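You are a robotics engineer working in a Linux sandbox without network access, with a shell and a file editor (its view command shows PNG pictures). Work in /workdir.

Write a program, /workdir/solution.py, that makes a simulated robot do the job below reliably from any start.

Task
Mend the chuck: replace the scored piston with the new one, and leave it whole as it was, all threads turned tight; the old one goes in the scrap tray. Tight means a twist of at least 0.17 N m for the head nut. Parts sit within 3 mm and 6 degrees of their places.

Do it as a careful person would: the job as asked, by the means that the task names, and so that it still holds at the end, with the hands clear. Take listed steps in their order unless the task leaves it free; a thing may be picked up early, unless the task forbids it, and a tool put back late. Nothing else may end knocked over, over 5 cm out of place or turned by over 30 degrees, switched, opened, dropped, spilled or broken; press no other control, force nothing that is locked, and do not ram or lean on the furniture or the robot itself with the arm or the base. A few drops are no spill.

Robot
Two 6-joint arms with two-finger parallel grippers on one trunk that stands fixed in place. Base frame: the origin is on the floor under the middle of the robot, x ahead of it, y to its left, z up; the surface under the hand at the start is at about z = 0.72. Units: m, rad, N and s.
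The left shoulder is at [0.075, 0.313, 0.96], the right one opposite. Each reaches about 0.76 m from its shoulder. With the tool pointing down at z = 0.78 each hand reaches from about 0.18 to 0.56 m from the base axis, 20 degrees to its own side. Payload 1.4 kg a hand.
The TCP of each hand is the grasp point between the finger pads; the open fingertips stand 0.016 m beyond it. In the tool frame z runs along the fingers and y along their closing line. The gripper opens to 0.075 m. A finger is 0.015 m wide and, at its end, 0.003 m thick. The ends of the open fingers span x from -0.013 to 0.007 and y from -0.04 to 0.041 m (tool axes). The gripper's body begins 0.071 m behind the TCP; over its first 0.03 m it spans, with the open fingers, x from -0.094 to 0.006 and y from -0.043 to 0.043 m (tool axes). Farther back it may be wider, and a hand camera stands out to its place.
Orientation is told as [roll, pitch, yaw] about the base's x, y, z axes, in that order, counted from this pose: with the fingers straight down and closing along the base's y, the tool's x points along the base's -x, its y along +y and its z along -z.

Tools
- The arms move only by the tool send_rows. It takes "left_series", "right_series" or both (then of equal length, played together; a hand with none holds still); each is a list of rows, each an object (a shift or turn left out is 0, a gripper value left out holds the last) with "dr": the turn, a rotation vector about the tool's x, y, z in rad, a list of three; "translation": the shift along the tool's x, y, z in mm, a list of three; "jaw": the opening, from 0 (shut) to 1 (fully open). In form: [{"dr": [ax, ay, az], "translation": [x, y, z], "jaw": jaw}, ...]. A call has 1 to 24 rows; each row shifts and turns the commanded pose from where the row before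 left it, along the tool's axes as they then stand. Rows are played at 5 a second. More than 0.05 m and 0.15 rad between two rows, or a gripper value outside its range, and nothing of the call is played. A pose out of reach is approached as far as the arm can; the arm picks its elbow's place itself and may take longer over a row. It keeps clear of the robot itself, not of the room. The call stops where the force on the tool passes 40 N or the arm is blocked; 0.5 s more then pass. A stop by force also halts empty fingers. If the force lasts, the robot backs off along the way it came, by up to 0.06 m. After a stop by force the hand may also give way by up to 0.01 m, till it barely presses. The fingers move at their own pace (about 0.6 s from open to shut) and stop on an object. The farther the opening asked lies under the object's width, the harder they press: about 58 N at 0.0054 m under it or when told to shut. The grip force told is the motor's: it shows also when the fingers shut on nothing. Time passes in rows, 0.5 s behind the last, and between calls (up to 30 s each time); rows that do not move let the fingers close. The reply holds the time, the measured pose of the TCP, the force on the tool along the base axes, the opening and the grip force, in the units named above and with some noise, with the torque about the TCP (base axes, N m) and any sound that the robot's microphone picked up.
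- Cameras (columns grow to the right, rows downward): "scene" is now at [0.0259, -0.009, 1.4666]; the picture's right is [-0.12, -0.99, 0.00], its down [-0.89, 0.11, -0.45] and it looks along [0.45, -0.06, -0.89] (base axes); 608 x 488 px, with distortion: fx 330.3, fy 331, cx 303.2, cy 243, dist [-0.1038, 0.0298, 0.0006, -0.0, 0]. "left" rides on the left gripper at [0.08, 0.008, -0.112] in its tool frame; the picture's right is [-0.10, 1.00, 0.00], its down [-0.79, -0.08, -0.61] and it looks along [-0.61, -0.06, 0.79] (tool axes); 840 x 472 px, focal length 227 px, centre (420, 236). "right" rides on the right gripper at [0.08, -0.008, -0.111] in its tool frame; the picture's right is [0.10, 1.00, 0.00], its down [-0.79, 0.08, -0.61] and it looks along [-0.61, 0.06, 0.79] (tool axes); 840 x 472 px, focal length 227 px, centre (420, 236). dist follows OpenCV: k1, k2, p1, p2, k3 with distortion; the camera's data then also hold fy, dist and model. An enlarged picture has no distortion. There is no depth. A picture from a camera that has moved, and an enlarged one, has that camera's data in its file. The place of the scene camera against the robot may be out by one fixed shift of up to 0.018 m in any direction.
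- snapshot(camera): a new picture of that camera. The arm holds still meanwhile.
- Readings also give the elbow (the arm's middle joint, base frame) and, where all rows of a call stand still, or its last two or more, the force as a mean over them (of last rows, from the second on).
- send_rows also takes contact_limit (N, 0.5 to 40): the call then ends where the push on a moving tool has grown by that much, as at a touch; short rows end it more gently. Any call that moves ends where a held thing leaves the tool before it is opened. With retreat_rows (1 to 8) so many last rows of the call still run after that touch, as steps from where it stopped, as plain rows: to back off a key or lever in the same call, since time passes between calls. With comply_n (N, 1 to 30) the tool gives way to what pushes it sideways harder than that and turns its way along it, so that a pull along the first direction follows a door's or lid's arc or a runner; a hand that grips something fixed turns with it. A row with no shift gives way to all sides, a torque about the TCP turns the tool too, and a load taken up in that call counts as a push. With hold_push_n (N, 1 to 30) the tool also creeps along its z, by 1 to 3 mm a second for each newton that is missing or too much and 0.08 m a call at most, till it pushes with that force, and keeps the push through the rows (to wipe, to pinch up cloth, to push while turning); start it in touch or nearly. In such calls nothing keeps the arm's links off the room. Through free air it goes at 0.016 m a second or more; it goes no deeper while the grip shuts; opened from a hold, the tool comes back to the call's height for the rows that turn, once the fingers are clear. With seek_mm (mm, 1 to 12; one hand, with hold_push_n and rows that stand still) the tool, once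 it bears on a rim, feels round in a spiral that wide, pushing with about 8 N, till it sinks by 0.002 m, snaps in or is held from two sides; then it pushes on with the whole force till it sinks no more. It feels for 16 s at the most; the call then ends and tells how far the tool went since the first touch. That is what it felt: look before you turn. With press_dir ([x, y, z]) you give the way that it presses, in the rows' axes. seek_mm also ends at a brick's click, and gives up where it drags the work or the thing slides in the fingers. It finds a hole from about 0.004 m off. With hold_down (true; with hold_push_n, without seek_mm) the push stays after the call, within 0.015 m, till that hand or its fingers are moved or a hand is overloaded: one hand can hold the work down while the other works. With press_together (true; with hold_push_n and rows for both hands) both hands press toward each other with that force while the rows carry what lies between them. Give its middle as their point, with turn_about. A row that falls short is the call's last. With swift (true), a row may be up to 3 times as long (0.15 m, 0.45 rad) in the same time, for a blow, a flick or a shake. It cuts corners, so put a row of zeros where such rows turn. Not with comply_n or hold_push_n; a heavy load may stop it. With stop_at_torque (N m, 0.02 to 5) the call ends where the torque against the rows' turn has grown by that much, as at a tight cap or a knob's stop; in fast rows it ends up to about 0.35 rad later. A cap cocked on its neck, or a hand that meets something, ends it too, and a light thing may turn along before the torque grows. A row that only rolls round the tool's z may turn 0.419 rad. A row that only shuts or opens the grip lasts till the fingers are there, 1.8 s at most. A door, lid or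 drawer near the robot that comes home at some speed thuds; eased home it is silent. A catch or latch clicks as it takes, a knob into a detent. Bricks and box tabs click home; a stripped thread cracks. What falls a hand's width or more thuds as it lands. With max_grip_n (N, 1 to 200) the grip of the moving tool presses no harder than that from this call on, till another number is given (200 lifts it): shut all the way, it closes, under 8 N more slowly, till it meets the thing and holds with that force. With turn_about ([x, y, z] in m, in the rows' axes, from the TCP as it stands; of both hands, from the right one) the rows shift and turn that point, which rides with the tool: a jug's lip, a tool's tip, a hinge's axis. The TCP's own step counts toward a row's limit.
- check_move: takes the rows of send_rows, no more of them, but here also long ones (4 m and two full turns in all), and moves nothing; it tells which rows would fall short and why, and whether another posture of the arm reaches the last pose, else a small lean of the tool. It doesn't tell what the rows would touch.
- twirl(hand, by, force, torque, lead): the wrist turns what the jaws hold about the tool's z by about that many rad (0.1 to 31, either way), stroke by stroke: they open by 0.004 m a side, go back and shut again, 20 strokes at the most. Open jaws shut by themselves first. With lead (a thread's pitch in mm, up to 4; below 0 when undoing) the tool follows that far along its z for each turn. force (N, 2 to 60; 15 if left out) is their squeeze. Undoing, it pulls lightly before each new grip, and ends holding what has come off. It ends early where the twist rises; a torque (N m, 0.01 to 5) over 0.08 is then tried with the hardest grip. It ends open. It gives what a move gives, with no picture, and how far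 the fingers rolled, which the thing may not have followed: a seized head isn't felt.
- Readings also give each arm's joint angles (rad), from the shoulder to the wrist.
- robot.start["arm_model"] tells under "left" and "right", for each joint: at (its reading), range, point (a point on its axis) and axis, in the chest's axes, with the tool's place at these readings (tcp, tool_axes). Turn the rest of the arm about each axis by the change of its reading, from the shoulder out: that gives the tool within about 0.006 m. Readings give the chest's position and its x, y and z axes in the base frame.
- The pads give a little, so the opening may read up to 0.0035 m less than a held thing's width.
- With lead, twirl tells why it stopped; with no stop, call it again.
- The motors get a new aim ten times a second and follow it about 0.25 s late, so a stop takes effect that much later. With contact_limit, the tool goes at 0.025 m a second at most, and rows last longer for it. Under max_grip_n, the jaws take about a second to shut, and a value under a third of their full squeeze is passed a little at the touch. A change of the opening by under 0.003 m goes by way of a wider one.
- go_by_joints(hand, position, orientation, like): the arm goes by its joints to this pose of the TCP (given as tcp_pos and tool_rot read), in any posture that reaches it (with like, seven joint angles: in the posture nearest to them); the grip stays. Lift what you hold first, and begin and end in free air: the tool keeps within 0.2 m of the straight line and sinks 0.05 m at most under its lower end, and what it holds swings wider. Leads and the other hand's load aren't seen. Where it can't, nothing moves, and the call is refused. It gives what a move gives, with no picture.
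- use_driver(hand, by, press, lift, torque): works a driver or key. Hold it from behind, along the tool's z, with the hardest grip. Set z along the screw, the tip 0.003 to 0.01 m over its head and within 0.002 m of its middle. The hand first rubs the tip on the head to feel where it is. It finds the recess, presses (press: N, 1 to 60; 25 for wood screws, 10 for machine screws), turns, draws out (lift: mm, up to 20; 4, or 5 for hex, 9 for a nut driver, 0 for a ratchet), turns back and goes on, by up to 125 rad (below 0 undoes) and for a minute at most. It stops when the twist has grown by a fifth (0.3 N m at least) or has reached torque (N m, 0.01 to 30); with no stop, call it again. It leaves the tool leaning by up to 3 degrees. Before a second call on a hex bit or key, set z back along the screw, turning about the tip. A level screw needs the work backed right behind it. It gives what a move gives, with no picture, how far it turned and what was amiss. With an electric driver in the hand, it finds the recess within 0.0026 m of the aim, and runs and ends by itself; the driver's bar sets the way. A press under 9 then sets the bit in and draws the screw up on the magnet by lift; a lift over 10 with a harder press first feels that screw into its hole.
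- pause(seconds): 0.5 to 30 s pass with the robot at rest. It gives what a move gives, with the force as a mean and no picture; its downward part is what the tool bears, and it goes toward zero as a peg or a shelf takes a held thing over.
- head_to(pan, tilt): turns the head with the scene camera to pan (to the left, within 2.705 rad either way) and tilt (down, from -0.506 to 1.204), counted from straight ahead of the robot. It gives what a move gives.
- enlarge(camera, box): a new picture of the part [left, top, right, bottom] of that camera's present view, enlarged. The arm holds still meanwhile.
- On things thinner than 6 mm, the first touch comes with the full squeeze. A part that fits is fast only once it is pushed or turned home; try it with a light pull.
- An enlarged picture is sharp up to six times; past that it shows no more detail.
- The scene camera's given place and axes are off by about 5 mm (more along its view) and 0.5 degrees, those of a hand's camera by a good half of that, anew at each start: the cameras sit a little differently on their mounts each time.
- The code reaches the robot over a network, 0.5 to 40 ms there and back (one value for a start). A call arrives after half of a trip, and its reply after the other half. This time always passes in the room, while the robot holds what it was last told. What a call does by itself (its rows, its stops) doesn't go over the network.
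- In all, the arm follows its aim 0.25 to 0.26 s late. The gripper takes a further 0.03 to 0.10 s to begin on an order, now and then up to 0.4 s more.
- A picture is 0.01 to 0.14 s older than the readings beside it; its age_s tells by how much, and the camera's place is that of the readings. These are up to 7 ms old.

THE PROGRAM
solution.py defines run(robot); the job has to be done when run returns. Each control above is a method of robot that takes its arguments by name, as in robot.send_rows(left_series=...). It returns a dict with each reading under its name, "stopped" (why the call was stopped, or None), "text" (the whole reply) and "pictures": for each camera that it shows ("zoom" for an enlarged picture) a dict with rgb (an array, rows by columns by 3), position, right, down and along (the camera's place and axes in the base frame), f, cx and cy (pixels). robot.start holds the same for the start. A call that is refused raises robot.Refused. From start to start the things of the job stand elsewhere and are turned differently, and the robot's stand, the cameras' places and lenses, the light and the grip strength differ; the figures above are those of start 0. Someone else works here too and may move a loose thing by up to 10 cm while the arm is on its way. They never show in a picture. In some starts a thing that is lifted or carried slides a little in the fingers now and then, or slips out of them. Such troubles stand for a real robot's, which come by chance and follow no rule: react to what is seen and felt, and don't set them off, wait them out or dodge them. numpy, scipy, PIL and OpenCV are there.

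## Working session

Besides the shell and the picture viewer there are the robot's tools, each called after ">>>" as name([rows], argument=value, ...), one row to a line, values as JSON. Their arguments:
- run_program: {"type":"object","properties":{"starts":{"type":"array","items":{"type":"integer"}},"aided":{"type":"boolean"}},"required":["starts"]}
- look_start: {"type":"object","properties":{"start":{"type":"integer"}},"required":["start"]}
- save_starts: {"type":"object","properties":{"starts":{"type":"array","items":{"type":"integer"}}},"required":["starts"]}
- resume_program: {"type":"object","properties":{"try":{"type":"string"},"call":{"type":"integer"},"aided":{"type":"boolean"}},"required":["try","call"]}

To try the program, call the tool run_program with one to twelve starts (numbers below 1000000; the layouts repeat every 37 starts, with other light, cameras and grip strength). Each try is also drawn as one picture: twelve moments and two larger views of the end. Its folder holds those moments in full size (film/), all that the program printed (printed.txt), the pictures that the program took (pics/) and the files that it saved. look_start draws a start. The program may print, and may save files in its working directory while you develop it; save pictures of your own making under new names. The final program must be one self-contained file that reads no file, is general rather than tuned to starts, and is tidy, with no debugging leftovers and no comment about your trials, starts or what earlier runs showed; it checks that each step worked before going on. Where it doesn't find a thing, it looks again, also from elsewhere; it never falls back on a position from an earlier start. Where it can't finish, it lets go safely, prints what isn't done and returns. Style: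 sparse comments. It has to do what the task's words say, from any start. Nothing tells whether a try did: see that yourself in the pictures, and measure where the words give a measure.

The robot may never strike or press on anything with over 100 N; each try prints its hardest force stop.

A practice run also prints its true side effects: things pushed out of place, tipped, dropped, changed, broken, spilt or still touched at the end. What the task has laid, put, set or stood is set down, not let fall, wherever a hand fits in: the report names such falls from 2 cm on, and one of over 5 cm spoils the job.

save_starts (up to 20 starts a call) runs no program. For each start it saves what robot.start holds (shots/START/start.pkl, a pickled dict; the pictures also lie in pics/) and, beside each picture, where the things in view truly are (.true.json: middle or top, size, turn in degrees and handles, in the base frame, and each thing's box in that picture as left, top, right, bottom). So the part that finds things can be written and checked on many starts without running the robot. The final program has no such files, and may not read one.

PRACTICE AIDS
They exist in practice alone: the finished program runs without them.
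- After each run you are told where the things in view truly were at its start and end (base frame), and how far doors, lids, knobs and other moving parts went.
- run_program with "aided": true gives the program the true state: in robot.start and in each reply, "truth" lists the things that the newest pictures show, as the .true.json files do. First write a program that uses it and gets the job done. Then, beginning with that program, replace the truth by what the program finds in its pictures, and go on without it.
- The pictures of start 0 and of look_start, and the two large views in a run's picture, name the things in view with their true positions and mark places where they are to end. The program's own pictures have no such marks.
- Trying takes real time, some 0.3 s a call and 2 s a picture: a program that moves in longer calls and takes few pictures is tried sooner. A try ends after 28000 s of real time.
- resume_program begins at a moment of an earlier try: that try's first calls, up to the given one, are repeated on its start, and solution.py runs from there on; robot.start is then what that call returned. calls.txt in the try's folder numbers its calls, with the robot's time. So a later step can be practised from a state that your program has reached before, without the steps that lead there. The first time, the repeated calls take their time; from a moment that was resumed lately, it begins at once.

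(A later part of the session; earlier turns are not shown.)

```bash
cd /workdir && cat src/f_bench.py
```

```text
# ---------------------------------------------------------------- what stands on the bench

def hand_shape():
    """Points on the shut fingers, the gripper's body and the camera in the tool's axes, and how each moves with the opening."""
    heights, ends, thickness = np.transpose([(-50, -93, 25), (-46, -93, 23), (-41, -68, 20), (-31, -48, 16), (-16, -32, 9), (2, -18, 5), (16, -4, 2.5)])
    finger = [(x, y, z) for z in np.linspace(16, -47, 10) for y in (0, np.interp(z, heights, thickness))
              for x in np.linspace(np.interp(z, heights, ends), 6, 2 - int(np.interp(z, heights, ends) / 10))]
    body = [(x, y, -71) for x in np.linspace(-94, 6, 9) for y in (6, 19, 32, 45)]
    body += [(x, y, z) for x, z in ((60, -92), (80, -98), (100, -105), (108, -130)) for y in (6, 18, 30)]
    body += [(x, 40, z) for x in (-85, -44, -3) for z in (-100, -135, -170, -215)]
    half, moves = np.vstack([finger, body]), np.repeat([(0, 0.5, 0), (0, 0, 0)], [len(finger), len(body)], 0)
    return np.vstack([half, half * (1, -1, 1)]), np.vstack([moves, -moves])


HAND, SPREAD = hand_shape()
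BERTH = np.clip(0.15 * (TIP - HAND[:, 2]) - 1, -1, 7)


def scrapes(tool, width, things=()):
    """How far a hand would come too near to the table or to the very shape of one of these things."""
    points = apply(tool, HAND + SPREAD * width)
    depths = [thing.bite(points) for thing in things if thing.depth_of(points).max() > -7]
    return max(0.0, (np.max([TABLE - points[:, 2], *depths], 0) + BERTH).max())


def cheapest(options):
    return min(options, key=lambda option: option[0])


class Thing:
    def __init__(self, name, solids, unseen=()):
        self.name, self.solids, self.bulk, self.round = name, solids, [*solids, *unseen], is_round(solids)
        self.hull = np.vstack([solid.hull() for solid in solids])
        self.low, self.high = self.hull.min(0) * (1, 1, 0), self.hull.max(0)
        self.middle, self.size = (self.low + self.high) / 2, np.mean(np.sort(self.high - self.low)[1:])
        self.T, self.axis, self.last = None, np.zeros(3), np.zeros(3)
        self.seated = self.astray = False

    def forget(self):
        self.last, self.T, self.seated, self.astray = apply(self.T, self.middle), None, False, True

    def lost(self, how):
        self.forget()
        return Trouble(f'the {self.name} {how}')

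    def corners(self, margin=0.0):
        return np.array(np.meshgrid(*zip(self.low - margin, self.high + margin))).reshape(3, -1).T

    def depth_of(self, points):
        """How deep each point lies in the thing's box; below zero outside."""
        p = apply(inv(self.T), points)
        return np.minimum(p - self.low, self.high - p).min(-1)

    def bite(self, points):
        """The same for its very shape."""
        p = apply(inv(self.T), points)
        return np.max([solid.depth_of(p) for solid in self.bulk], 0)

    def covers(self, point, margin=0.0):
        return np.all(abs(apply(inv(self.T), np.r_[point[:2], TABLE])[:2]) < self.high[:2] + margin)

    def lies_at(self, T):
        """Of the two ways round in which an oblong thing may lie, take the one nearer to how it last lay."""
        self.T = T @ upright((0, 0, 0), np.pi * (T[:3, 0] @ self.axis < 0))
        self.axis = self.T[:3, 0]


class Part(Thing):
    """A part of the chuck. It starts to engage at entry above its seat. The fingertips go down to grip, the pads bear at waist."""
    # Roll and pitch, in degrees, at which a part may be let go on its way back to standing, and how much is left to do then.
    ROUND_LAYS = [(0, 0, 0), (0, 10, 1), (0, 20, 3), (0, 90, 12), (0, 98, 13), (0, 106, 15), (0, 180, 24), (0, 150, 26)]
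    FLAT_LAYS = [(0, 0, 0), (0, 15, 2), (20, 0, 3), (42, 0, 5), (90, 0, 12), (110, 0, 15), (0, 90, 16), (0, 98, 18), (180, 0, 30)]
    LEANS = (0, 12, -12, 25, -24, 37, -30, 47, -35, 53)

    def __init__(self, name, solids, seat, entry, width, grip, waist, leans, tips=(), weight=0.4):
        super().__init__(name, solids)
        self.seat, self.entry, self.grip, self.waist, self.weight = np.array(seat, float), entry, grip, waist, weight
        self.width, self.span, self.wound = width, width, 0.0
        self.leans, self.tips, self.seated, self.in_hand = np.radians(leans), tips, True, None
        self.fitted = [solid.moved(self.seat) for solid in solids]
        self.lays = [(cost, self.lying(sign * roll, sign * pitch))
                     for roll, pitch, cost in (self.ROUND_LAYS if self.round else self.FLAT_LAYS) for sign in (1, -1)]

    def fills(self, arm):
        return abs(arm.width + 1.3 - self.span) < 3

    def lying(self, roll, pitch, yaw=0):
        """Its pose on a floor at the origin, turned by these degrees."""
        axes = Rotation.from_euler('xyz', (roll, pitch, yaw), degrees=True).as_matrix()
        return pose((*-(axes @ self.middle)[:2], -(self.hull @ axes[2]).min()), axes)

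    def rests(self, propped=False):
        """The ways in which it may lie after a fall: by itself, or propped on something."""
        if self.round:
            tipped = [self.lying(0, pitch, yaw) for pitch in ((25, 70, 115, 150) if propped else self.tips) for yaw in range(0, 360, 20)]
            return [self.lying(0, 0), self.lying(0, 180), *tipped]
        tilts = [(0, 0), (90, 0), (-90, 0), (180, 0), (0, 90), (0, -90)] if self.waist > 5 else [(0, 0)]
        if propped:
            tilts = [sign * np.array(tilt) for tilt in ((20, 0), (42, 0), (66, 0), (0, 12), (0, 28), (0, 45), (0, 62)) for sign in (1, -1)]
        return [self.lying(*tilt, yaw) for tilt in tilts for yaw in range(0, 180, 10)]

    def best_lay(self, in_hand, span):
        """The pose nearest to standing in which this grip can set it down, and its cost."""
        for cost, lay in self.lays:
            tool = raised(lay, TABLE) @ inv(in_hand)
            if tool[2, 2] < -0.55 and scrapes(tool, span + 8) < 1:
                return cost, lay
        return np.inf, None

    def holds(self, T):
        """Ways to take hold of it as it lies, the best first: a cost, its pose in the tool's axes and its width there."""
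        if self.round:
            level = np.arctan2(T[2, 1], T[2, 0])
            barrels = [solid for solid in self.solids if solid.z[0] < self.waist < solid.z[1] or np.ptp(solid.z) > 12]
            pinches = [((0, 0, np.mean(solid.z)), (-np.sin(a), np.cos(a), 0), 2 * solid.radius)
                       for solid in barrels for a in level + np.radians(range(0, 180, 20))]
        else:
            x, y = self.high[:2] - 4
            edges = [(0, y), (0, -y), (x, 0), (-x, 0), *np.multiply(SIGNS, (42, y))]
            pinches = [((along, 0, self.waist), (0, 1, 0), self.width) for along in (0, 20, -20, 42, -42)]
            pinches += [((*at, self.waist), (0, 0, 1), 2 * self.waist) for at in edges]
        holds = []
        for (at, across, span), sign, lean, depth in product(pinches, (1, -1), self.LEANS, (7, 4, 2.3)):
            closing = sign * T[:3, :3] @ across
            if abs(closing[2]) < 0.7:
                tool = pose(apply(T, at), level_about(closing)) @ hand(-UP * depth, 0, lean * DEG)
                points = apply(inv(T) @ tool, HAND + SPREAD * (span + 2))
                if all(solid.depth_of(points).max() < 0 for solid in self.solids):
                    cost = abs(lean) / 25 + 5 / depth + norm(at - UP * self.waist) / 25 + 5 * abs(closing[2])
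                    holds.append((cost + self.best_lay(inv(tool) @ T, span)[0], inv(tool) @ T, span))
        holds.sort(key=lambda hold: hold[0])
        return [(cost - holds[0][0], in_hand, span) for cost, in_hand, span in holds]


class Bench:
    """Keeps track of where things are, from the cameras."""

    def __init__(self, robot):
        self.robot = robot
        self.arms = [Arm(robot, side) for side in ('left', 'right')]
        self.chuck = Thing('chuck', BODY, FITTINGS)
        self.scrap, self.stock = Thing('scrap tray', tray('red', 130, 110, 25)), Thing('blue tray', tray('blue', 120, 100, 11))
        self.nuts = [Part('head nut', NUT, (x, y, 97), 8, 24.5, 6, 13, (0, 12, 22, 32, 40), (54, 90)) for x, y in STUDS]
        self.head = Part('jaw head', HEAD, (0, 0, 71), 34, 45, 6, 13, (0, 12, -12, 24, -24, 36), weight=2.0)
        self.bush = Part('guide bush', BUSH, (0, 0, 66.5), 23.5, 26, 6.5, 10, (8, 18, 28, 38), (42, 90))
        self.gasket = Part('gasket', GASKET, (0, 0, 66), 39, 48, 0, 2.5, (0, 12, -12, 24, -24, 36))
        self.old = Part('scored piston', piston('rust', 'black'), (0, 0, 46), 20, 10, 24, 31, (15, 0, 28, 40, 48), (90, 104))
        self.new = Part('new piston', piston('mirror', 'ring'), (0, 0, 46), 20, 10, 24, 31, (15, 0, 28, 40, 48), (90, 104))
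        self.new.seated = False
        self.parts = [*self.nuts, self.head, self.bush, self.gasket, self.old, self.new]
        self.gaze, self.lift = tuple(robot.start['head pan, tilt']), 0.0
        self.arm = self.survey = self.at_first = self.bare = None
        self.blocked, self.kept = np.full(GRID.shape[:2], -np.inf), {}

    def things(self, *but):
        for arm in self.arms:
            if arm.part:
                arm.carry_along()
        return [t for t in (self.chuck, self.scrap, self.stock, *self.parts) if t.T is not None and t not in but]

    def bodies(self, *but):
        return [(thing.solids, thing.T) for thing in self.things(*but)]

    def all_but_trays(self):
        return self.things(self.scrap, self.stock)

    def stack(self):
        return [self.chuck] + [part for part in self.parts if part.seated]

    def stack_solids(self):
        return BODY + [solid for part in self.stack()[1:] for solid in part.fitted]

    def seat_of(self, part):
        return self.chuck.T @ pose(part.seat)

    def floor_at(self, point):
        trays = [t for t in (self.scrap, self.stock) if t.T is not None]
        return np.r_[point[:2], TABLE + 4 * any(t.covers(point) for t in trays)]

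    # The scene camera

    def scene_shot(self, points=None):
        lens = self.robot.start['pictures']['scene']
        size = np.array(lens['rgb'].shape[1::-1])
        low, high = np.zeros(2), size
        if points is not None:
            p = apply(inv(self.survey.shot.T), points)
            flat = p[:, :2] / np.maximum(p[:, 2:], 50)
            k1, k2 = lens.get('dist', (0, 0))[:2]
            r2 = np.minimum((flat ** 2).sum(1, keepdims=True), 2)
            pixels = flat * (1 + k1 * r2 + k2 * r2 ** 2) * lens['f'] + (lens['cx'], lens['cy'])
            low = np.clip(pixels.min(0), 0, size - 40)
            high = np.clip(pixels.max(0), low + 40, size)
        shot = Shot(self.robot.enlarge(camera='scene', box=[int(v) for v in (*low, *high)])['pictures']['zoom'])
        shot.T = raised(shot.T, self.lift)
        return shot

    def scene_view(self, place, radius):
        return self.scene_shot([place + (radius * a, radius * b, 20) for a, b in SIGNS])

    def survey_at(self, gaze):
        if gaze != self.gaze:
            self.robot.head_to(pan=gaze[0], tilt=gaze[1])
            self.gaze = gaze
        self.survey = Survey(self.scene_shot(), gaze)
        return self.survey

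    def surveys(self):
        """Wide views of the table, the head turning to another side for each."""
        pan, tilt = self.robot.start['head pan, tilt']
        return map(self.survey_at, ((pan, tilt), (pan - 0.45, 1.0), (pan + 0.45, 1.0)))

    def find_chuck(self):
        for survey in self.surveys():
            for place in survey.places('black'):
                fit = hunt(self.scene_view(place, 150), self.stack_solids(), [place], turns(30, 2 * np.pi), 75,
                           prior=stiffness(30, (0.3, 0.3, 20)), grain=3)
                print('chuck?', place, fit and (fit.score, fit.T[:3, 3], yaw_of(fit.T) / DEG))  #D
                if fit and fit.score > 0.55:
                    self.lift += TABLE - fit.T[2, 3]
                    self.chuck.T = upright((*fit.T[:2, 3], TABLE), yaw_of(fit.T))
                    for part in self.stack()[1:]:
                        part.T = self.seat_of(part)
                    return
        raise Trouble('the chuck is not in sight')

    def find_tray(self, thing, surveys):
        for survey in surveys:
            for place in survey.places(thing.solids[0].stuff)[:2]:
                fit = hunt(self.scene_view(place, 130), thing.solids, [place], turns(18), 55, self.bodies(thing), grain=2.5)
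                print(thing.name, place, fit and (fit.score, fit.T[:3, 3], yaw_of(fit.T) / DEG))  #D
                if fit and fit.score > 0.33:
                    thing.T = upright((*fit.T[:2, 3], TABLE), yaw_of(fit.T))
                    return True
        return False

    def shadow(self, things, margin):
        """The cells of the table that these things hide from the scene camera."""
        chart = np.zeros(GRID.shape[:2], np.uint8)
        for thing in things:
            ground = self.survey.shot.on_level(self.survey.shot.project(apply(thing.T, thing.corners(margin))), TABLE)
            cv2.fillConvexPoly(chart, cv2.convexHull(((ground[:, 1::-1] - CORNER[::-1]) / CELL).astype(np.int32)), 1)
        return chart > 0

    def map_table(self):
        """Chart where there is table under the known things, and where unknown things may stand in the hands' way."""
        self.bare = self.survey.bare | (self.shadow(self.things(), 25) & self.survey.top)
        self.bare = cv2.morphologyEx(self.bare.astype(np.uint8), cv2.MORPH_CLOSE, np.ones((4, 4), np.uint8)) > 0
        shoulders = [(arm.chain.points[0][:2] - CORNER) / CELL for arm in self.arms]
        between_us = np.zeros(self.bare.shape, np.uint8)
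        cv2.fillConvexPoly(between_us, cv2.convexHull(np.vstack([np.argwhere(self.bare), shoulders])[:, ::-1].astype(np.int32)), 1)
        free = self.bare | ((between_us > 0) & ((inset(self.survey.top) < 12) | (GRID[..., 0] < 240)))
        free = cv2.morphologyEx(free.astype(np.uint8), cv2.MORPH_CLOSE, np.ones((5, 5), np.uint8)) > 0
        self.blocked, self.at_first = inset(~free) - inset(free), self.survey

    def find_standing(self, part):
        """Look all over the table for a part that stands by itself."""
        best = NO_MATCH
        for survey in self.surveys():
            odd = ~survey.bare & (inset(survey.top) > 8) & ~self.shadow(self.all_but_trays(), -8) & (inset(~survey.bare) < 90)
            odd &= (share(survey.bare, 100) > 0.4) | self.shadow(self.things(), 40)
            odd &= np.min([norm(GRID - arm.chain.points[0][:2]) for arm in self.arms], 0) < 680
            places = sorted((self.floor_at(at) for at in GRID[::8, ::8][share(odd, 36)[::8, ::8] > 0.04]), key=norm)
            while places and best.merit < 0.62:
                middle = np.mean([p for p in places if norm(p - places[0]) < 160], 0)
                near = [abs(p - middle).max() < 100 or p is places[0] for p in places]
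                best = better(best, self.match(self.scene_view(middle, 130), part, [p for p, n in zip(places, near) if n], turns(1), 26))
                places = [p for p, n in zip(places, near) if not n]
            if best.merit > 0.5:
                break
        if best.merit < 0.47:
            raise Trouble(f'the {part.name} is not in sight')
        part.T = upright(self.floor_at(best.T[:3, 3]))

    def whereabouts(self, part):
        """Groups of places for a lost part: first where the scene camera shows something new, then where it cannot see."""
        news = self.survey_at(self.at_first.gaze).news(self.at_first)
        hidden, hands = self.shadow(self.all_but_trays(), 13), self.at_first.cells('black', 10) & ~self.bare
        table = (inset(~self.bare) < 15) & (inset(~hands) > 14)
        for at in peaks(share(share(news & table & ~hidden, part.size), part.size / 2) - 0.04, 1.4 * part.size, 4):
            yield [self.floor_at(at)]
        behind = [self.floor_at(at) for at in GRID[::7, ::7][(hidden & table)[::7, ::7]] if not self.chuck.covers(at, -10)]
        on_top = apply(self.chuck.T, [(x, 0, 97 if self.head.seated else 68) for x in (-42, -14, 14, 42)])
        unseen = sorted([self.floor_at(part.last), *behind, *on_top], key=lambda place: norm(place - part.last))
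        while unseen:
            near = [place for place in unseen if norm(place - unseen[0]) < 70]
            unseen = [place for place in unseen if norm(place - unseen[0]) >= 70]
            yield near if part.round else [np.mean(near, 0)]

    def match(self, shot, part, places, rests, reach, prior=ON_TABLE):
        fit = hunt(shot, part.solids, places, rests, reach, self.bodies(part), prior, grain=max(1.5, reach / 17))
        print('  match', len(self.robot.log), part.name, len(places), len(rests), fit and '%.2f %d %s tilt %.0f %s' % (fit.merit, fit.count, apply(fit.T, part.middle), tilt_of(fit.T) / DEG, self.taken(part, fit.T)), 'cpu %.0f' % time.process_time())  #D
        return fit if fit and not self.taken(part, fit.T) else NO_MATCH

    # The hands' cameras

    def fix(self, arm):
        """Learn the hand's true pose from how its camera sees the chuck."""
        T, C = arm.T, self.chuck.T
        carry = lever(C[:3, 3] - T[:3, 3])
        doubt = carry @ arm.doubt() @ carry.T
        search = np.clip(2 * np.sqrt(np.trace(doubt[:3, :3])), 8, 70)
        shot = arm.look(apply(C, self.chuck.corners(search / 2) + UP * 5))
        if shot is None:
            return False
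        solids, others, prior = self.stack_solids(), self.bodies(*self.stack()), np.linalg.inv(4 * doubt)
        fit = Fit([shot], solids, C, prior, others)
        if fit.score < 0.6:
            wide = Fit([shot], solids, C, prior, others, search=search, slack=4)
            fit = max(fit, Fit([shot], solids, wide.T, prior, others), key=lambda f: f.score)
        true, back = C @ inv(fit.T) @ arm.T, np.linalg.inv(carry)
        print('  fix', len(self.robot.log), '%.2f %d' % (fit.score, fit.count), gap(true, arm.T) / U)  #D
        if fit.score < 0.55 or fit.count < 120:
            return False
        arm.learn(true, back @ np.linalg.inv(fit.info / 4 + stiffness(50, 20)) @ back.T)
        return True

    def see(self, arm, thing, reach):
        """Find a thing that stands within reach of where it was last seen."""
        shot = arm.look(apply(thing.T, thing.corners(6) + reach * np.sign(thing.corners()) * (1, 1, 0)))
        if shot is None:
            return False
        steps = np.arange(-(reach // 32), reach // 32 + 1) * 32
        places = [self.floor_at(thing.T[:2, 3] + (x, y)) - UP * 4 * (thing is self.scrap) for x in steps for y in steps]
        rests = [upright((0, 0, 0), yaw_of(thing.T)) @ T for T in turns(1 if thing.round or reach < 32 else 18)]
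        prior, others = stiffness((30, 30, 0.03 if thing in self.nuts else 4), (0.1, 0.1, 20)), self.bodies(thing)
        for height in (0,) if thing in self.nuts else (0, 9, -9):
            fit = hunt(shot, thing.solids, [place + UP * height for place in places], rests, min(reach, 24), others, prior)
            print('  see', len(self.robot.log), thing.name, reach, height, fit and ('%.2f %d' % (fit.score, fit.count), fit.T[:3, 3], gap(fit.T, thing.T) / U))  #D
            if fit and fit.merit > (0.34 if thing is self.scrap else 0.44) and not self.taken(thing, fit.T):
                thing.lies_at(upright(fit.T[:3, 3], yaw_of(fit.T)))
                return True
        return False

    def taken(self, thing, T):
        """Whether something else is known to be where a small part seems to be."""
        middle = apply(T, [thing.middle])
        return thing.round and any(other.bite(middle)[0] > -4 for other in self.things(thing))

    def loosened(self, shots, part, T, tilt):
        """A match that is free to rise from this pose, and to tilt by about these degrees."""
        for slack in (3, 3, 1.5):
            T = Fit(shots, part.solids, T, stiffness(8, (tilt, tilt, 8)), self.bodies(part), slack=slack).T
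        return T

    def weigh(self, shots, part, T, doubt=0.0):
        """How well a pose suits the table's height and all these shots, each of which may be a little out."""
        fits = [Fit([shot], part.solids, T, stiffness(1, 0.1), self.bodies(part), slack=2) for shot in shots]
        merit = sum(fit.score * fit.count for fit in fits) / (sum(fit.count for fit in fits) + 10 * len(shots))
        height = apply(T, part.hull)[:, 2].min() - self.floor_at(T[:3, 3])[2]
        doubt += np.interp(height, (-8, -1.5, 1.5, 4), (0.25, 0, 0, 0.03))
        print('  weigh %.2f %s tilt %.0f' % (merit - doubt, apply(T, part.middle), tilt_of(T) / DEG), ['%.2f %d' % (fit.score, fit.count) for fit in fits])  #D
        return NO_MATCH if self.taken(part, T) else SimpleNamespace(T=T, merit=merit - doubt)

    def verdict(self, shots, part, poses):
        """The one of these poses that suits all shots best; tilted only where that is clearly better."""
        return better(NO_MATCH, *[self.weigh(shots, part, self.loosened(shots, part, T, tilt), doubt)
                                  for T in poses if T is not None for tilt, doubt in ((0.01, 0.0), (8, 0.05))])

    def make_out(self, shots, part, places):
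        """How a part lies near one of these places: on the floor there or, failing that, on or against something."""
        best, near, reach = NO_MATCH, places, 0.45 * part.size + 10
        for turn in turns(3, 20 * DEG):
            lying = [pose(place) @ turn @ rest for place in near for rest in part.rests()]
            best = better(best, self.verdict(shots, part, agreed(shots, part.solids, lying, reach, self.bodies(part))))
            near = [self.floor_at(apply(best.T, part.middle))] if best.merit > 0.22 else []
        for rests, prior in ((part.rests(), ON_TABLE), (part.rests(propped=True), stiffness(15, 8))):
            if best.merit < 0.55:
                best = better(best, self.verdict(shots, part, [self.match(shot, part, places, rests, reach, prior).T for shot in shots]))
        return best

    def see_on_chuck(self, arm, part):
        """Whether the camera shows a part on its seat or on its way there."""
        seat = self.seat_of(part)
        shot = arm.look(apply(seat, np.vstack([part.corners(8), part.corners() + UP * part.entry])))
        prior = stiffness((1, 1, 3), 0.1) if part.round else stiffness(2, 1)
        for height in np.arange(0, part.entry, 3) if shot else ():
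            fit = Fit([shot], part.solids, raised(seat, height), prior, self.bodies(part))
            print('  sits', len(self.robot.log), part.name, '%.2f %d' % (fit.score, fit.count), gap(fit.T, seat) / U)  #D
            if fit.score > 0.45:
                part.T, part.seated = raised(seat, fit.T[2, 3] - seat[2, 3]), True
                return True
        return False

    def is_home(self, part):
        return part.seated and part.T[2, 3] < self.seat_of(part)[2, 3] + 2.2

    def see_held(self, arm):
        """Measure how the part sits between the fingers; tells how far it has slid."""
        part = arm.part
        shot = arm.look(apply(arm.T @ part.in_hand, part.corners(14)))
        others = self.bodies(part)
        axes = np.kron(np.eye(2), arm.T[:3, :3])
        firm = stiffness((2, 2, 0.03 if part in self.nuts else 0.5), 0.1 if part.round else 1)
        fit = Fit([shot], part.solids, part.T, axes @ firm @ axes.T, others)
        loose = Fit([shot], part.solids, part.T, axes @ stiffness((2, 0.3, 6), (0.3, 4, 0.3)) @ axes.T, others, search=10, slack=3)
        loose = Fit([shot], part.solids, loose.T, axes @ stiffness((2, 0.3, 2), (0.3, 2, 0.3)) @ axes.T, others)
        print('  held', len(self.robot.log), part.name, *['%.2f %d %s' % (f.score, f.count, (axes.T @ gap(f.T, part.T) / U).round(1)) for f in (fit, loose)])  #D
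        if loose.score > fit.score + 0.08:
            fit = loose
        if fit.score > 0.42:
            part.in_hand = inv(arm.T) @ fit.T
```

```bash
cd /workdir && sed -n 288,442p src/g_job.py; cat src/h_run.py; cat t32.py
```

```text
        """The best match of a part at one of these places, seen close up from three sides."""
        middle, shots = np.mean(places, 0), []
        arm = min(self.arms, key=lambda arm: norm(arm.chain.points[0] - middle) + 120 * (arm is not self.arm))
        self.wake(arm)
        for turn in (-75, 75, 0):
            self.face(arm, middle, 145, turn, 22)
            shots.append(arm.look([place + (0.8 * part.size + 24) * np.r_[sign, up] for place in places for sign in SIGNS for up in (0, 0.8)]))
        shots = [shot for shot in shots if shot]
        keep(self, 'i%d' % len(self.robot.log), part, places, [(s.rgb, s.f, s.centre, s.T, np.packbits(s.hidden)) for s in shots], self.robot.truth)  #D
        best = self.make_out(shots, part, places)  #D
        print('INSPECT', len(self.robot.log), len(places), middle, '%.2f' % best.merit, 'cpu %.0f' % time.process_time()); return best  #D
        return self.make_out(shots, part, places)

    def search(self, part):
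        """Look for a part on its seat, where something new shows on the table, and behind the things there."""
        if self.chuck.covers(part.last, 40):
            self.wake(self.arm)
            self.face(self.arm, self.seat_of(part)[:3, 3], 145, 0, 0)
            if self.see_on_chuck(self.arm, part):
                return
        self.park_both()
        best = NO_MATCH
        for places in self.whereabouts(part):
            if best.merit < 0.53:
                best = better(best, self.inspect(part, places))
        if best.merit < 0.42:
            raise Trouble(f'the {part.name} is not in sight')
        part.lies_at(best.T)

    def best_hold(self, part, T, holds, arms):
        """The cost of the best of these holds on a part at this pose, with the arm, the grip and its width."""
        things, best = self.things(part), (np.inf, None, None, None)
        rise = TABLE + 125 - T[2, 3] if self.chuck.covers(T[:3, 3], 40) else 45
        for base, in_hand, span in holds:
            if base >= best[0]:
                break
            tool = T @ inv(in_hand)
            scrape = max(scrapes(backed(tool, away), span + 13, things) for away in (0, 15))
            for arm in arms if scrape < (4 if part.round else 2) else ():
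                cost = base + 1.5 * scrape + (3 if arm.parked else norm(gap(tool, arm.T)[3:]) / 2)
                cost += self.clash(apply(tool, HAND + SPREAD * span), ()) / 4
                if cost < best[0]:
                    best = cheapest([best, (cost + self.strain(arm, raised(tool, rise), tool), arm, in_hand, span)])
        return best

    def check_lying(self, arm, part):
        """Measure anew where a part lies, if this hand sees enough of it."""
        shot = arm.look(apply(part.T, part.corners(24)))
        if shot:
            fit = self.match(shot, part, [part.T[:3, 3]], [pose(axes=part.T[:3, :3])], 16, stiffness((30, 30, 0.05), (0.3, 0.3, 20)))
            if fit.merit > 0.4 and fit.count > 45:
                part.T = fit.T

    def way_out(self, part):
        """The level direction that leads away from what is next to a part, or else towards the robot."""
        middle = apply(part.T, part.middle)
        away = middle - np.vstack([apply(thing.T, solid.points) for thing in self.things(part) for solid in thing.solids])
        way = (norm(away) ** -4 @ away - 4e-7 * middle) * (1, 1, 0)
        return way / norm(way)

    def drag_clear(self, part):
        """Put the shut fingertips on the middle of a part and draw it into the open; their slanted side would ride up, so it trails."""
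        things, middle, way = self.things(part), apply(part.T, part.middle), self.way_out(part)
        column = middle + np.outer(range(60), UP)
        tip = column[part.bite(column) > 0][-1] - UP * 3.5
        propped = np.clip((middle - self.floor_at(middle))[2] - min(part.high - part.low) / 2, 0, 8)
        drag, best = pose(45 * way - UP * propped), (np.inf, None, None)
        for lean, yaw, arm in product(part.LEANS, range(0, 360, 15), self.arms):
            tool = hand(tip, yaw * DEG, lean * DEG)
            scrape = max(scrapes(raised(T, 5), 0, things) for T in (tool, drag @ tool, raised(tool, 35)))
            cost = abs(lean) / 25 + scrape + 3 * arm.parked + self.clash(apply(tool, HAND), ()) / 4 - 8 * min(0, *way @ tool[:3, 0:3:2])
            if scrape < 4 and cost < best[0]:
                best = cheapest([best, (cost + self.strain(arm, raised(tool, 45), tool, drag @ tool), arm, tool)])
        _, arm, tool = best
        if not arm:
            raise part.lost('lies where no hand gets at it')
        print('DRAG', part.name, best[0], arm.side, drag[:3, 3], 'z axis', tool[:3, 2], 'x axis', tool[:3, 0])  #D
        self.wake(arm)
        self.travel(arm, self.above(arm, tool, TABLE + 135 - tool[2, 3]))
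        self.fix(arm)
        arm.jaws(0)
        arm.settle(raised(tool, 14), 1)
        arm.go(tool, drag @ tool, pace=3)
        show(arm, 'dragged')  #D
        arm.go(raised(arm.T, 30))
        part.forget()

    def grab(self, part):
        """Take up a part however it lies or, if no grip gets at it there, drag it clear."""
        for attempt in range(5):
            cost, arm, in_hand, span = self.best_hold(part, part.T, part.holds(part.T), self.arms)
            if not arm:
                return self.drag_clear(part)
            tool = part.T @ inv(in_hand)
            print('GRAB', part.name, 'cost %.1f' % cost, arm.side, span, 'z axis', tool[:3, 2], 'y axis', tool[:3, 1], 'lay', part.best_lay(in_hand, span)[0])  #D
            hover = backed(tool, 35)
            if scrapes(hover, span + 35, self.things(part)):
                hover = self.above(arm, hover, TABLE + 135 - hover[2, 3])
            if attempt and norm(gap(hover, arm.T)[:2]) < 15 and norm(gap(hover, arm.T)[3:]) < 0.4:
                break
            self.wake(arm)
            self.travel(arm, hover, jaw=span + 13)
            self.fix(arm)
            self.check_lying(arm, part)
        else:
            raise part.lost('does not lie still')
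        arm.jaws(span + 13)
        for goal, within in ((hover, 1.5), (backed(tool, 35), 2), (backed(tool, 14), 1)):
            arm.settle(goal, within)
        arm.settle(tool, 1.5, tries=3, pace=4)
        part.span = span
        self.clamp(arm, part)
        self.hold(arm, part, inv(arm.T) @ part.T)
        rise = TABLE + 115 - apply(part.T, part.hull)[:, 2].min() if self.clash(apply(part.T, part.hull), [self.chuck]) else 0
        arm.go(self.above(arm, arm.T, max(rise, 20)), pace=5)
        self.see_held(arm)

    def lay_down(self, arm):
        """Set the held part on a free place, as nearly standing as the grip allows and so that it can be taken again."""
        part = arm.part
        lay = part.best_lay(part.in_hand, part.span)[1]
        if lay is None:
            raise Trouble(f'the {part.name} cannot be set down from this grip')
        holds = part.holds(lay)

        def best_turn(spot):
            return cheapest(self.stance(arm, part, spot @ turn @ lay, part.in_hand) for turn in turns(12, 2 * np.pi))

        def cost(spot):
            now, T = best_turn(spot)
            return now if T is None else now + self.best_hold(part, T, holds, [arm])[0]

        print('LAY', part.name, part.best_lay(part.in_hand, part.span)[0], 'cpu %.0f' % time.process_time())  #D
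        self.set_down(arm, best_turn(self.free_spot(part, arm.T[:3, 3], [arm], cost, 15))[1])
        part.forget()

    def is_handy(self, part):
        """Whether a loose part stands where a hand can pick it as usual."""
        place = part.T[:3, 3]
        if tilt_of(part.T) > 3 * DEG or abs(place[2] - self.floor_at(place)[2]) > 6 or self.chuck.covers(place, part.high[1] + 8):
            return False
        part.lies_at(upright(self.floor_at(place), yaw_of(part.T)))
        part.span = part.width
        return any(self.plan(arm, part, part.T)[0] < 20 for arm in self.arms)

    def locate(self, part):
        """See to it that a part is on the chuck, in the usual grip, or stands handy."""
        for _ in range(6):
            if part.astray and self.holder(part):
                self.lay_down(self.holder(part))
            if part.T is None:
                self.search(part)
                print('FOUND', len(self.robot.log), part.name, apply(part.T, part.middle), tilt_of(part.T) / DEG); truth(self.robot, part.name.split()[-1])  #D
            part.astray = not (part.seated or self.holder(part) or self.is_handy(part))
            if not part.astray:
def run(robot):
    repair = Repair(robot)
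    steps = repair.steps()
    for k, (name, *step) in enumerate(steps):
        print('STEP', k, name, 'call', len(robot.log), 'cpu %.0f' % time.process_time()); k and keep(repair, 's%d' % (k - 1))  #D
        if not repair.persist(*step):
            print('Not done:', '; '.join(left[0] for left in steps[k:]))
            repair.persist(repair.let_go)
            return
        print('Done:', name)
from t30 import *
run=sys.argv[1]; rng=np.random.default_rng(int(sys.argv[2]) if len(sys.argv)>2 else 0)
with contextlib.redirect_stdout(io.StringIO()):
    j=setup(run); j.wake(j.arm)
def settle(p,T):
    best=None
    for r in p.rests():
        # nearest rest up to yaw
        u=T[2,:3]; v=r[2,:3]
        d=abs(np.arccos(np.clip(u[2],-1,1))-np.arccos(np.clip(v[2],-1,1))) if p.round else np.arccos(np.clip(u@v,-1,1))
        if p.round and abs(tilt_of(r)/DEG-52)<1: d+=.3
        if best is None or d<best[0]-1e-6: best=d,v
    v=best[1]
    if p.round:
        u=T[2,:3]; h=u[:2]/max(norm(u[:2]),1e-9); v=np.r_[h*np.sqrt(max(0,1-v[2]**2)),v[2]]
    w=T[:3,:3]@v; ax=np.cross(w,UP); R=(rot(ax/norm(ax)*np.arccos(np.clip(w[2],-1,1))) if norm(ax)>1e-6 else np.eye(3))@T[:3,:3]
    mid=apply(T,p.middle); return pose((*(mid-R@p.middle)[:2],TABLE-(p.hull@R[2]).min()),R)
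real={}
f0=m.Thing.forget
def forget(s): real[s]=settle(s,s.T); f0(s)
m.Thing.forget=forget
def search(p): p.T=real[p]
j.search=search; j.check_lying=lambda *a:None
old_sd=j.set_down
for p,lays in ((j.nuts[0],[(0,180),(0,90),(0,52)]),(j.bush,[(0,180),(0,90),(0,52)]),(j.new,[(0,90),(0,100)]),(j.head,[(0,0),(90,0),(-90,0),(180,0)]),(j.gasket,[(0,0),(180,0)])):
  for lay in lays:
    if p is j.head: 
        for n in j.nuts: n.seated=False; n.T=None
    while True:
        at=j.chuck.T[:3,3]+np.r_[rng.uniform(-130,130,2),0]; T=upright(at,rng.uniform(0,6.3))@p.lying(*lay)
        if lookup(inset(j.bare),at)>30 and all(o.depth_of(apply(T,p.hull)).max()<-1 and p.T is not None or False for o in j.things(p)) and not j.chuck.covers(at,15): break
    keepT=p.T; p.seated=False; p.T=T; p.forget(); real[p]=T
    out=io.StringIO(); c=time.process_time(); t=j.robot.r.t
    with contextlib.redirect_stdout(out):
        try: ok=j.locate(p) is None
        except m.Trouble as e: ok=str(e)+" @ "+" ".join(f.name for f in traceback.extract_tb(e.__traceback__)[2:])
        except Exception: ok=traceback.format_exc()
    print('==',p.name,lay,apply(inv(j.chuck.T),at),ok,'cpu %.0f t %.0f'%(time.process_time()-c,j.robot.r.t-t))
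    print(''.join('     '+l+'\n' for l in out.getvalue().split('\n') if l.startswith(("DRAG","GRAB","LAY",'FOUND','Trouble','MOCK'))),end='')
    for a in j.arms: a.part=None; a.jaws(75)
    p.T=keepT; p.astray=False
```

```bash
cd /workdir && cat src/a_geom.py src/d_arm.py
```

```text
from contextlib import suppress
from itertools import product
from types import SimpleNamespace

import cv2
import numpy as np
from scipy.spatial.transform import Rotation

# Lengths are in mm and poses are 4x4 matrices; the robot's metres are converted at its calls.
DOWN = np.diag([-1.0, 1.0, -1.0])
UP = np.array([0.0, 0.0, 1.0])
DEG = np.pi / 180


def rot(vector):
    return cv2.Rodrigues(np.array(vector, float))[0]


def rotvec(matrix):
    return Rotation.from_matrix(matrix).as_rotvec()


def pose(position=(0, 0, 0), axes=None):
    T = np.eye(4)
    T[:3, 3] = position
    if axes is not None:
        T[:3, :3] = axes
    return T


def upright(position, yaw=0.0):
    return pose(position, rot(UP * yaw))


def inv(T):
    return pose(-T[:3, :3].T @ T[:3, 3], T[:3, :3].T)


def apply(T, points):
    return np.asarray(points, float) @ T[:3, :3].T + T[:3, 3]


def nudged(T, step):
    """T shifted by step[:3] and turned about its own origin by step[3:], in the outer axes."""
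    return pose(T[:3, 3] + step[:3], rot(step[3:]) @ T[:3, :3])


def gap(A, B):
    """The step that nudges B to A."""
    return np.r_[A[:3, 3] - B[:3, 3], rotvec(A[:3, :3] @ B[:3, :3].T)]


def lever(arm):
    """Tells a step about one point as a step about another, which lies this far from it."""
    carry = np.eye(6)
    carry[:3, 3:] = np.cross(np.eye(3), arm).T
    return carry


def raised(T, height):
    return pose(T[:3, 3] + UP * height, T[:3, :3])


def backed(tool, distance):
    """The tool drawn off what it holds, as nearly upwards as its fingers allow."""
    return pose(tool[:3, 3] + level_about(tool[:3, 1])[:, 2] * distance, tool[:3, :3])


def level_about(y):
    """Axes with this y, and z as nearly up as it can be."""
    x = np.cross(y, UP) / norm(np.cross(y, UP))
    return np.c_[x, y, np.cross(x, y)]


def norm(v):
    return np.linalg.norm(v, axis=-1)


def wrap(angle, period=2 * np.pi):
    return (angle + period / 2) % period - period / 2


def yaw_of(T):
    return np.arctan2(T[1, 0], T[0, 0])


def heading(tool):
    """The yaw of a hand, whatever its lean."""
    return np.arctan2(-tool[0, 1], tool[1, 1])


def tilt_of(T):
    return np.arccos(np.clip(T[2, 2], -1, 1))


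def between(A, B, pace, spin):
    """Poses on the straight way from A to B, at most these mm and rad apart."""
    step = gap(B, A)
    n = int(max(norm(step[:3]) / pace, norm(step[3:]) / spin)) + 1
    return [nudged(A, step * (k + 1) / n) for k in range(n)]


def eased(path):
    """The same path with a gentle start and end, so that the soft arm does not swing."""
    n = len(path)
    at = np.convolve(np.clip(np.arange(-4, n + 4), 0, n - 1), np.ones(5) / 5, 'valid')
    return list(np.array([np.interp(at, np.arange(n), column) for column in np.transpose(path)]).T)
# ---------------------------------------------------------------- an arm

MOUNTS = {'left': pose((80.1, 7.85, -111.1), rot(np.radians([-28.45, -31.38, 91.75]))),
          'right': pose((80.1, -7.85, -111.1), rot(np.radians([-30.57, -27.75, 81.09])))}
OPEN = 75.0


class Trouble(Exception):
    """A step did not work."""


def hand(tip, yaw, lean=0.0):
    """The tool's pose with its fingertips at this point, leaning towards its camera's side."""
    axes = rot(UP * yaw) @ DOWN @ rot((0, -lean, 0))
    return pose(np.array(tip) + UP * 2.5 * abs(np.sin(lean)), axes) @ pose((-6 * np.sin(lean), 0, -TIP))


class Arm:
    """Moves a hand to true poses, learning from its camera how far the motors' readings are out."""
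    PLAY = np.radians([0.145, 0, 0, 0, 0.06, 0.02])
    STICK = np.radians([0.07, 0.28, 0.15, 0.11, 0.09, 0.17])
    DRAG = np.radians([0.14, 0.11, 0.11, 0.22, 0.22, 0.04])
    TRIM = np.r_[[8.0] * 3, [1.2 * DEG] * 3]
    STRIDE = np.array([0.1, 0.1, 0.15, 0.2, 0.25, 0.5])
    SPRING = 1000 * np.array([80, 80, 80, 10, 10, 10.0])
    MIDDLE = np.array([0.35, 0.6, 1.5, 1.1, 1.57, 0.0])
    # The joints' offsets and their change with the angle, sag, the base's shift and tilt, the tool's shift and turn.
    DOUBT = np.r_[[0.8 * DEG] * 3, [2.5 * DEG] * 3, [0.4 * DEG] * 6, [0.6 * DEG] * 3, 16, 16, 6, [0.8 * DEG] * 2, [0.5] * 3, [0.1 * DEG] * 3]
    USUAL = np.r_[[0] * 12, [1.4 * DEG] * 3, [0] * 11]

    def __init__(self, robot, side):
        self.robot, self.side = robot, side
        self.chain, self.mount = Chain(robot.start, side), MOUNTS[side]
        self.lens = robot.start['pictures'][side]
        middle = hand(self.chain.points[0] * (0, 0.5, 0) + (375, 0, 800), 0)
        on_average = self.error_terms(self.chain.solve(middle, self.chain.guess(middle))[0])[:3] / [[7], [7], [2]]
        self.info, self.pull = np.diag(1 / self.DOUBT ** 2) + on_average.T @ on_average, self.USUAL / self.DOUBT ** 2
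        self.errors = np.linalg.solve(self.info, self.pull)
        self.links = self.chain.at
        self.fix_at, self.fix_rest = self.chain.tool, np.zeros(6)
        self.take(robot.start)
        self.told_mount = inv(self.read) @ camera_pose(self.lens)
        self.aim, self.trim, self.push = self.read, np.zeros(6), 0.0
        self.rest = hand(self.chain.points[0] * (0, 1.07, 0) + (270, 0, TABLE + 400), 0, 38 * DEG)
        self.part, self.sighted, self.parked, self.adrift = None, False, False, False

    def take(self, reply):
        told = {key[len(self.side) + 1:]: value for key, value in reply.items() if key.startswith(self.side + '_')}
        self.read = pose(np.array(told['tcp_pos']) * 1000, Rotation.from_euler('xyz', told['tool_rot']).as_matrix() @ DOWN)
        self.q = np.array(told['joint angles'])[Chain.JOINTS]
        self.links = np.clip(self.links, self.q - self.PLAY, self.q + self.PLAY)
        self.force, self.moment = np.array(told['force']), np.array(told['moment'])
        self.width, self.squeeze = told['grip_width'] * 1000, told['finger_force']

    def error_terms(self, q):
        T, points, axes = self.chain.frames(q)
        J = np.c_[np.cross(axes, T[:3, 3] - points), axes].T
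        load = (np.cross(apply(T, (-44, 0, -130)) - points, -UP) * axes).sum(1) / 1000
        base = lever(T[:3, 3] - points[0])[:, :5]
        return np.hstack([J, J * np.sin(q - self.MIDDLE), (J * load)[:, 1:4], base, np.kron(np.eye(2), T[:3, :3])])

    def error(self, read, q):
        away = gap(read, self.fix_at)
        fresh = np.exp(-(norm(away[:3]) / 100) ** 2 - (norm(away[3:]) / 0.8) ** 2)
        return self.error_terms(q) @ self.errors + fresh * self.fix_rest

    @property
    def T(self):
        """The best guess of the tool's true pose."""
        return nudged(self.read, self.error(self.read, self.q) + self.chain.forward(self.q)[1] @ (self.links - self.q))

    def learn(self, true, doubt):
        terms = self.error_terms(self.q)
        seen = gap(true, self.read) - terms[:, :6] @ (self.links - self.q)
        scatter = np.linalg.inv(stiffness(0.55, 0.1))
        away = gap(self.read, self.fix_at)
        news = np.clip(norm(away[:3]) / 30 + norm(away[3:]) / 0.3, 0.1, 1)
        weight = news * np.linalg.inv(doubt + scatter)
        self.info += terms.T @ weight @ terms
        self.pull += terms.T @ weight @ seen
        self.errors = np.linalg.solve(self.info, self.pull)
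        self.fix_at, self.fix_rest = self.read, scatter @ np.linalg.solve(doubt + scatter, seen - terms @ self.errors)

    def doubt(self):
        terms = self.error_terms(self.q)
        return terms @ np.linalg.solve(self.info, terms.T) + np.linalg.inv(stiffness(1.0, 0.25))

    def joints_for(self, goal, q=None):
        """The joint angles at which the tool truly has this pose, or None if it is out of reach."""
        if q is None:
            q = self.chain.solve(goal, self.chain.guess(goal))[0]
        read = goal
        for _ in range(3):
            read = nudged(goal, -self.error(read, q))
            q, reached = self.chain.solve(read, q)
        return q if reached else None

    def room(self, *goals):
        """The least room that the joints have left at these poses; below zero if one is out of reach."""
        least, q = np.pi, None
        for goal in goals:
            q = self.joints_for(goal, q)
            if q is None:
                return -1.0
            least = min(least, self.chain.room(q))
        return least

    def bearing(self, point):
        return np.arctan2(*(point - self.chain.points[0])[1::-1])

    def play(self, aims, jaw=None, rest=0, **options):
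        """Send the aim through these poses, one row each."""
        rows, last = [], self.aim
        for aim in aims:
            step = inv(last) @ aim
            rows.append({'translation': step[:3, 3].tolist(), 'dr': rotvec(step[:3, :3]).tolist()})
            last = aim
        rows += [{'translation': [0, 0, 0]} for _ in range(rest)]
        if jaw is not None:
            rows[0]['jaw'] = float(np.clip(jaw / OPEN, 0, 1))
        for first in range(0, len(rows), 24):
            reply = self.robot.send_rows(**{self.side + '_series': rows[first:first + 24]}, **options)
            self.take(reply)
            self.aim = ([self.aim] + aims)[:first + 25][-1]
            stopped = reply['stopped'] or 'out of reach' in reply['text']
            if stopped:
                self.aim, self.trim, self.push, self.adrift = self.read, np.zeros(6), 0.0, True
            if self.part and not self.part.fills(self):
                raise self.give_up().lost('has slipped')
            if stopped:
                raise Trouble(f"the {self.side} arm stopped: {reply['stopped'] or 'out of reach'}")

    def aim_anew(self):
        """A stop leaves the robot's aim somewhere near the reading; this puts it right there."""
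        turn = Rotation.from_matrix(self.read[:3, :3] @ DOWN).as_euler('xyz')
        with suppress(self.robot.Refused):
            self.robot.go_by_joints(hand=self.side, position=(self.read[:3, 3] / 1000).tolist(), orientation=turn.tolist(),
                                    like=np.insert(self.q, 2, 0).tolist())
            self.aim, self.trim, self.adrift = self.read, np.zeros(6), False

    def carry_along(self):
        self.part.T = self.T @ self.part.in_hand
        self.part.axis = self.part.T[:3, 0]

    def give_up(self):
        """No longer count the part as held; tells which it was."""
        self.carry_along()
        part, self.part = self.part, None
        return part

    def steady(self):
        """Wait for the arm to stop swinging."""
        for _ in range(6):
            before = self.read
            self.play([], rest=1)
            if norm(gap(self.read, before)[:3]) < 0.5:
                break

    def steer(self, path, push=0.0, lead=1.0, **options):
        """Lead the joints along a path, aiming ahead of each by what friction, load and a push hold back."""
        if self.adrift:
            self.aim_anew()
        aims, run = [self.aim], np.zeros(6)
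        for last, q, down in zip(path, path[1:], np.linspace(self.push, push, len(path))[1:]):
            run = np.where(run * (q - last) < 0, np.clip(run, -0.05 * DEG, 0.05 * DEG), run) + q - last
            ahead = lead * ((self.STICK + self.PLAY) * np.clip(run / (0.05 * DEG), -1, 1) + self.DRAG * np.tanh(run / (1.5 * DEG)))
            ahead += self.chain.forward(q)[1][2] * ((self.part.weight if self.part else 0) - down) / self.SPRING
            aims += between(aims[-1], nudged(self.chain.frames(q + ahead)[0], self.trim), 48, 0.44 if options.get('swift') else 0.148)
        self.push = push
        self.play(aims[1:], **options)
        if self.q[2] < 45 * DEG:
            self.steady()

    def line(self, goals, pace, spin=0.13, start=None):
        """The joints' path along straight lines through these true poses."""
        poses = [self.T if start is None else start]
        for goal in goals:
            poses += between(poses[-1], goal, pace, spin)
        path = [self.chain.solve(self.read, self.q)[0] + self.links - self.q if start is None else self.posture(start)]
        for A, B in zip(poses, poses[1:]):
            q = self.posture(B, path[-1])
            n = int(max(abs(q - path[-1]) / self.STRIDE)) + 1
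            path += [self.posture(nudged(A, gap(B, A) * k / n), q) for k in range(1, n)] + [q]
        return path

    def posture(self, goal, q=None):
        q = self.joints_for(goal, q)
        if q is None:
            raise Trouble(f'the {self.side} hand does not reach its goal')
        return q

    def go(self, *goals, pace=10.0, spin=0.13, **options):
        self.steer(self.line(goals, pace, spin), **options)

    def arc(self, a, b, pace=30.0):
        """The joints' shortest path from one posture to another."""
        step = gap(self.chain.frames(b)[0], self.chain.frames(a)[0])
        n = int(max(norm(step[:3]) / pace, norm(step[3:]) / 0.12, abs(b - a).max() / 0.14)) + 1
        return list(np.linspace(a, b, n + 1))

    def true_pose(self, q):
        read = self.chain.frames(q)[0]
        return nudged(read, self.error(read, q))

    def settle(self, goal, within=0.6, tries=8, pace=10.0):
        """In free air, work against friction and load until the tool rests at the goal."""
        trim, lead, before = self.trim, 1.0, np.zeros(6)
        for k in range(tries + 1):
            miss = drift = gap(self.T, goal)
            if miss[:3] @ before[:3] < -0.6 * before[:3] @ before[:3]:
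                lead, drift = 0.65 * lead, (miss + before) / 2
            if k:
                size = np.r_[drift[:3] / 3, drift[3:] / (0.8 * DEG)] ** 2
                step = np.clip(drift * (0.15 + 0.7 * size / (1 + size)), -self.TRIM / 2, self.TRIM / 2)
                self.trim, before = np.clip(self.trim - step, -self.TRIM, self.TRIM), miss
            limit = within * (1 + k / tries)
            if norm(miss[:2]) < limit and abs(miss[2]) < 0.5 + limit and norm(miss[3:]) < 1.5 * limit * DEG:
                return
            if k > 4 and norm(drift[:3]) > 5:
                show(self, 'BLOCKED %s' % (miss / U))  #D
                self.trim = trim
                raise Trouble(f'something is in the way of the {self.side} hand')
            if k < tries:
                self.go(goal, pace=pace, lead=lead)
        print('  unsettled', len(self.robot.log), miss / U)  #D

    def jaws(self, width, **options):
        self.play([], jaw=width, rest=1, **options)

    def still_picture(self, box):
        """An enlarged picture, taken anew if the arm has swayed since it was last read."""
        for _ in range(4):
            picture = self.robot.enlarge(camera=self.side, box=box)['pictures']['zoom']
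            sway = gap(camera_pose(picture) @ inv(self.told_mount), self.read)
            self.told_mount = inv(self.read) @ camera_pose(picture)
            if norm(sway[:3]) < 1.6:
                break
            print('  sway', sway / U)  #D
            self.steady()
        return picture

    def look(self, points, margin=6):
        """An enlarged picture of these points from the hand's camera, or None if they are out of its view."""
        p = apply(inv(self.T @ self.mount), points)
        pixels = p[:, :2] / np.maximum(p[:, 2:], 10) * self.lens['f'] + (self.lens['cx'], self.lens['cy'])
        low, high = np.maximum(pixels.min(0) - margin, 0), np.minimum(pixels.max(0) + margin, self.lens['rgb'].shape[1::-1])
        if np.any(high - low < 12):
            return None
        shot = Shot(self.still_picture([int(v) for v in (*low, *high)]), self.mount)
        shot.width = self.width
        finger = np.vstack([(-45, 0, -50), FINGER, (7, 25, -75), (-45, 0, -75)]) + (0, self.width / 2, 0)
        palm = np.array([(-45, -75, -18), (-45, 75, -18), (10, 75, -160), (10, -75, -160)])
        for outline in (finger, finger * (1, -1, 1), palm):
            cv2.fillPoly(shot.hidden, [shot.project(outline).astype(np.int32)], 1)
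        shot.hidden = cv2.dilate(shot.hidden, np.ones((9, 9), np.uint8))
        shot.T = self.T @ self.mount
        return shot

    def find_mount(self):
        """Measure where the camera sits from the fingers that it sees."""
        shots = []
        for width in (20, OPEN):
            self.jaws(width)
            shot = self.look(apply(self.T, [(6, y, z) for y in (-48, 48) for z in (22, -40)]))
            shot.T, shot.hidden = self.mount, shot.hidden * 0
            shots.append(shot)
        fit = Fit(shots, FINGER, np.eye(4), stiffness(4, 0.3), search=9, slack=3, trace=FingerOutline)
        print('mount', fit.score, gap(fit.T, np.eye(4)) / U)  #D
        if fit.score > 0.5:
            self.mount = inv(fit.T) @ self.mount
        return fit.score > 0.5
```

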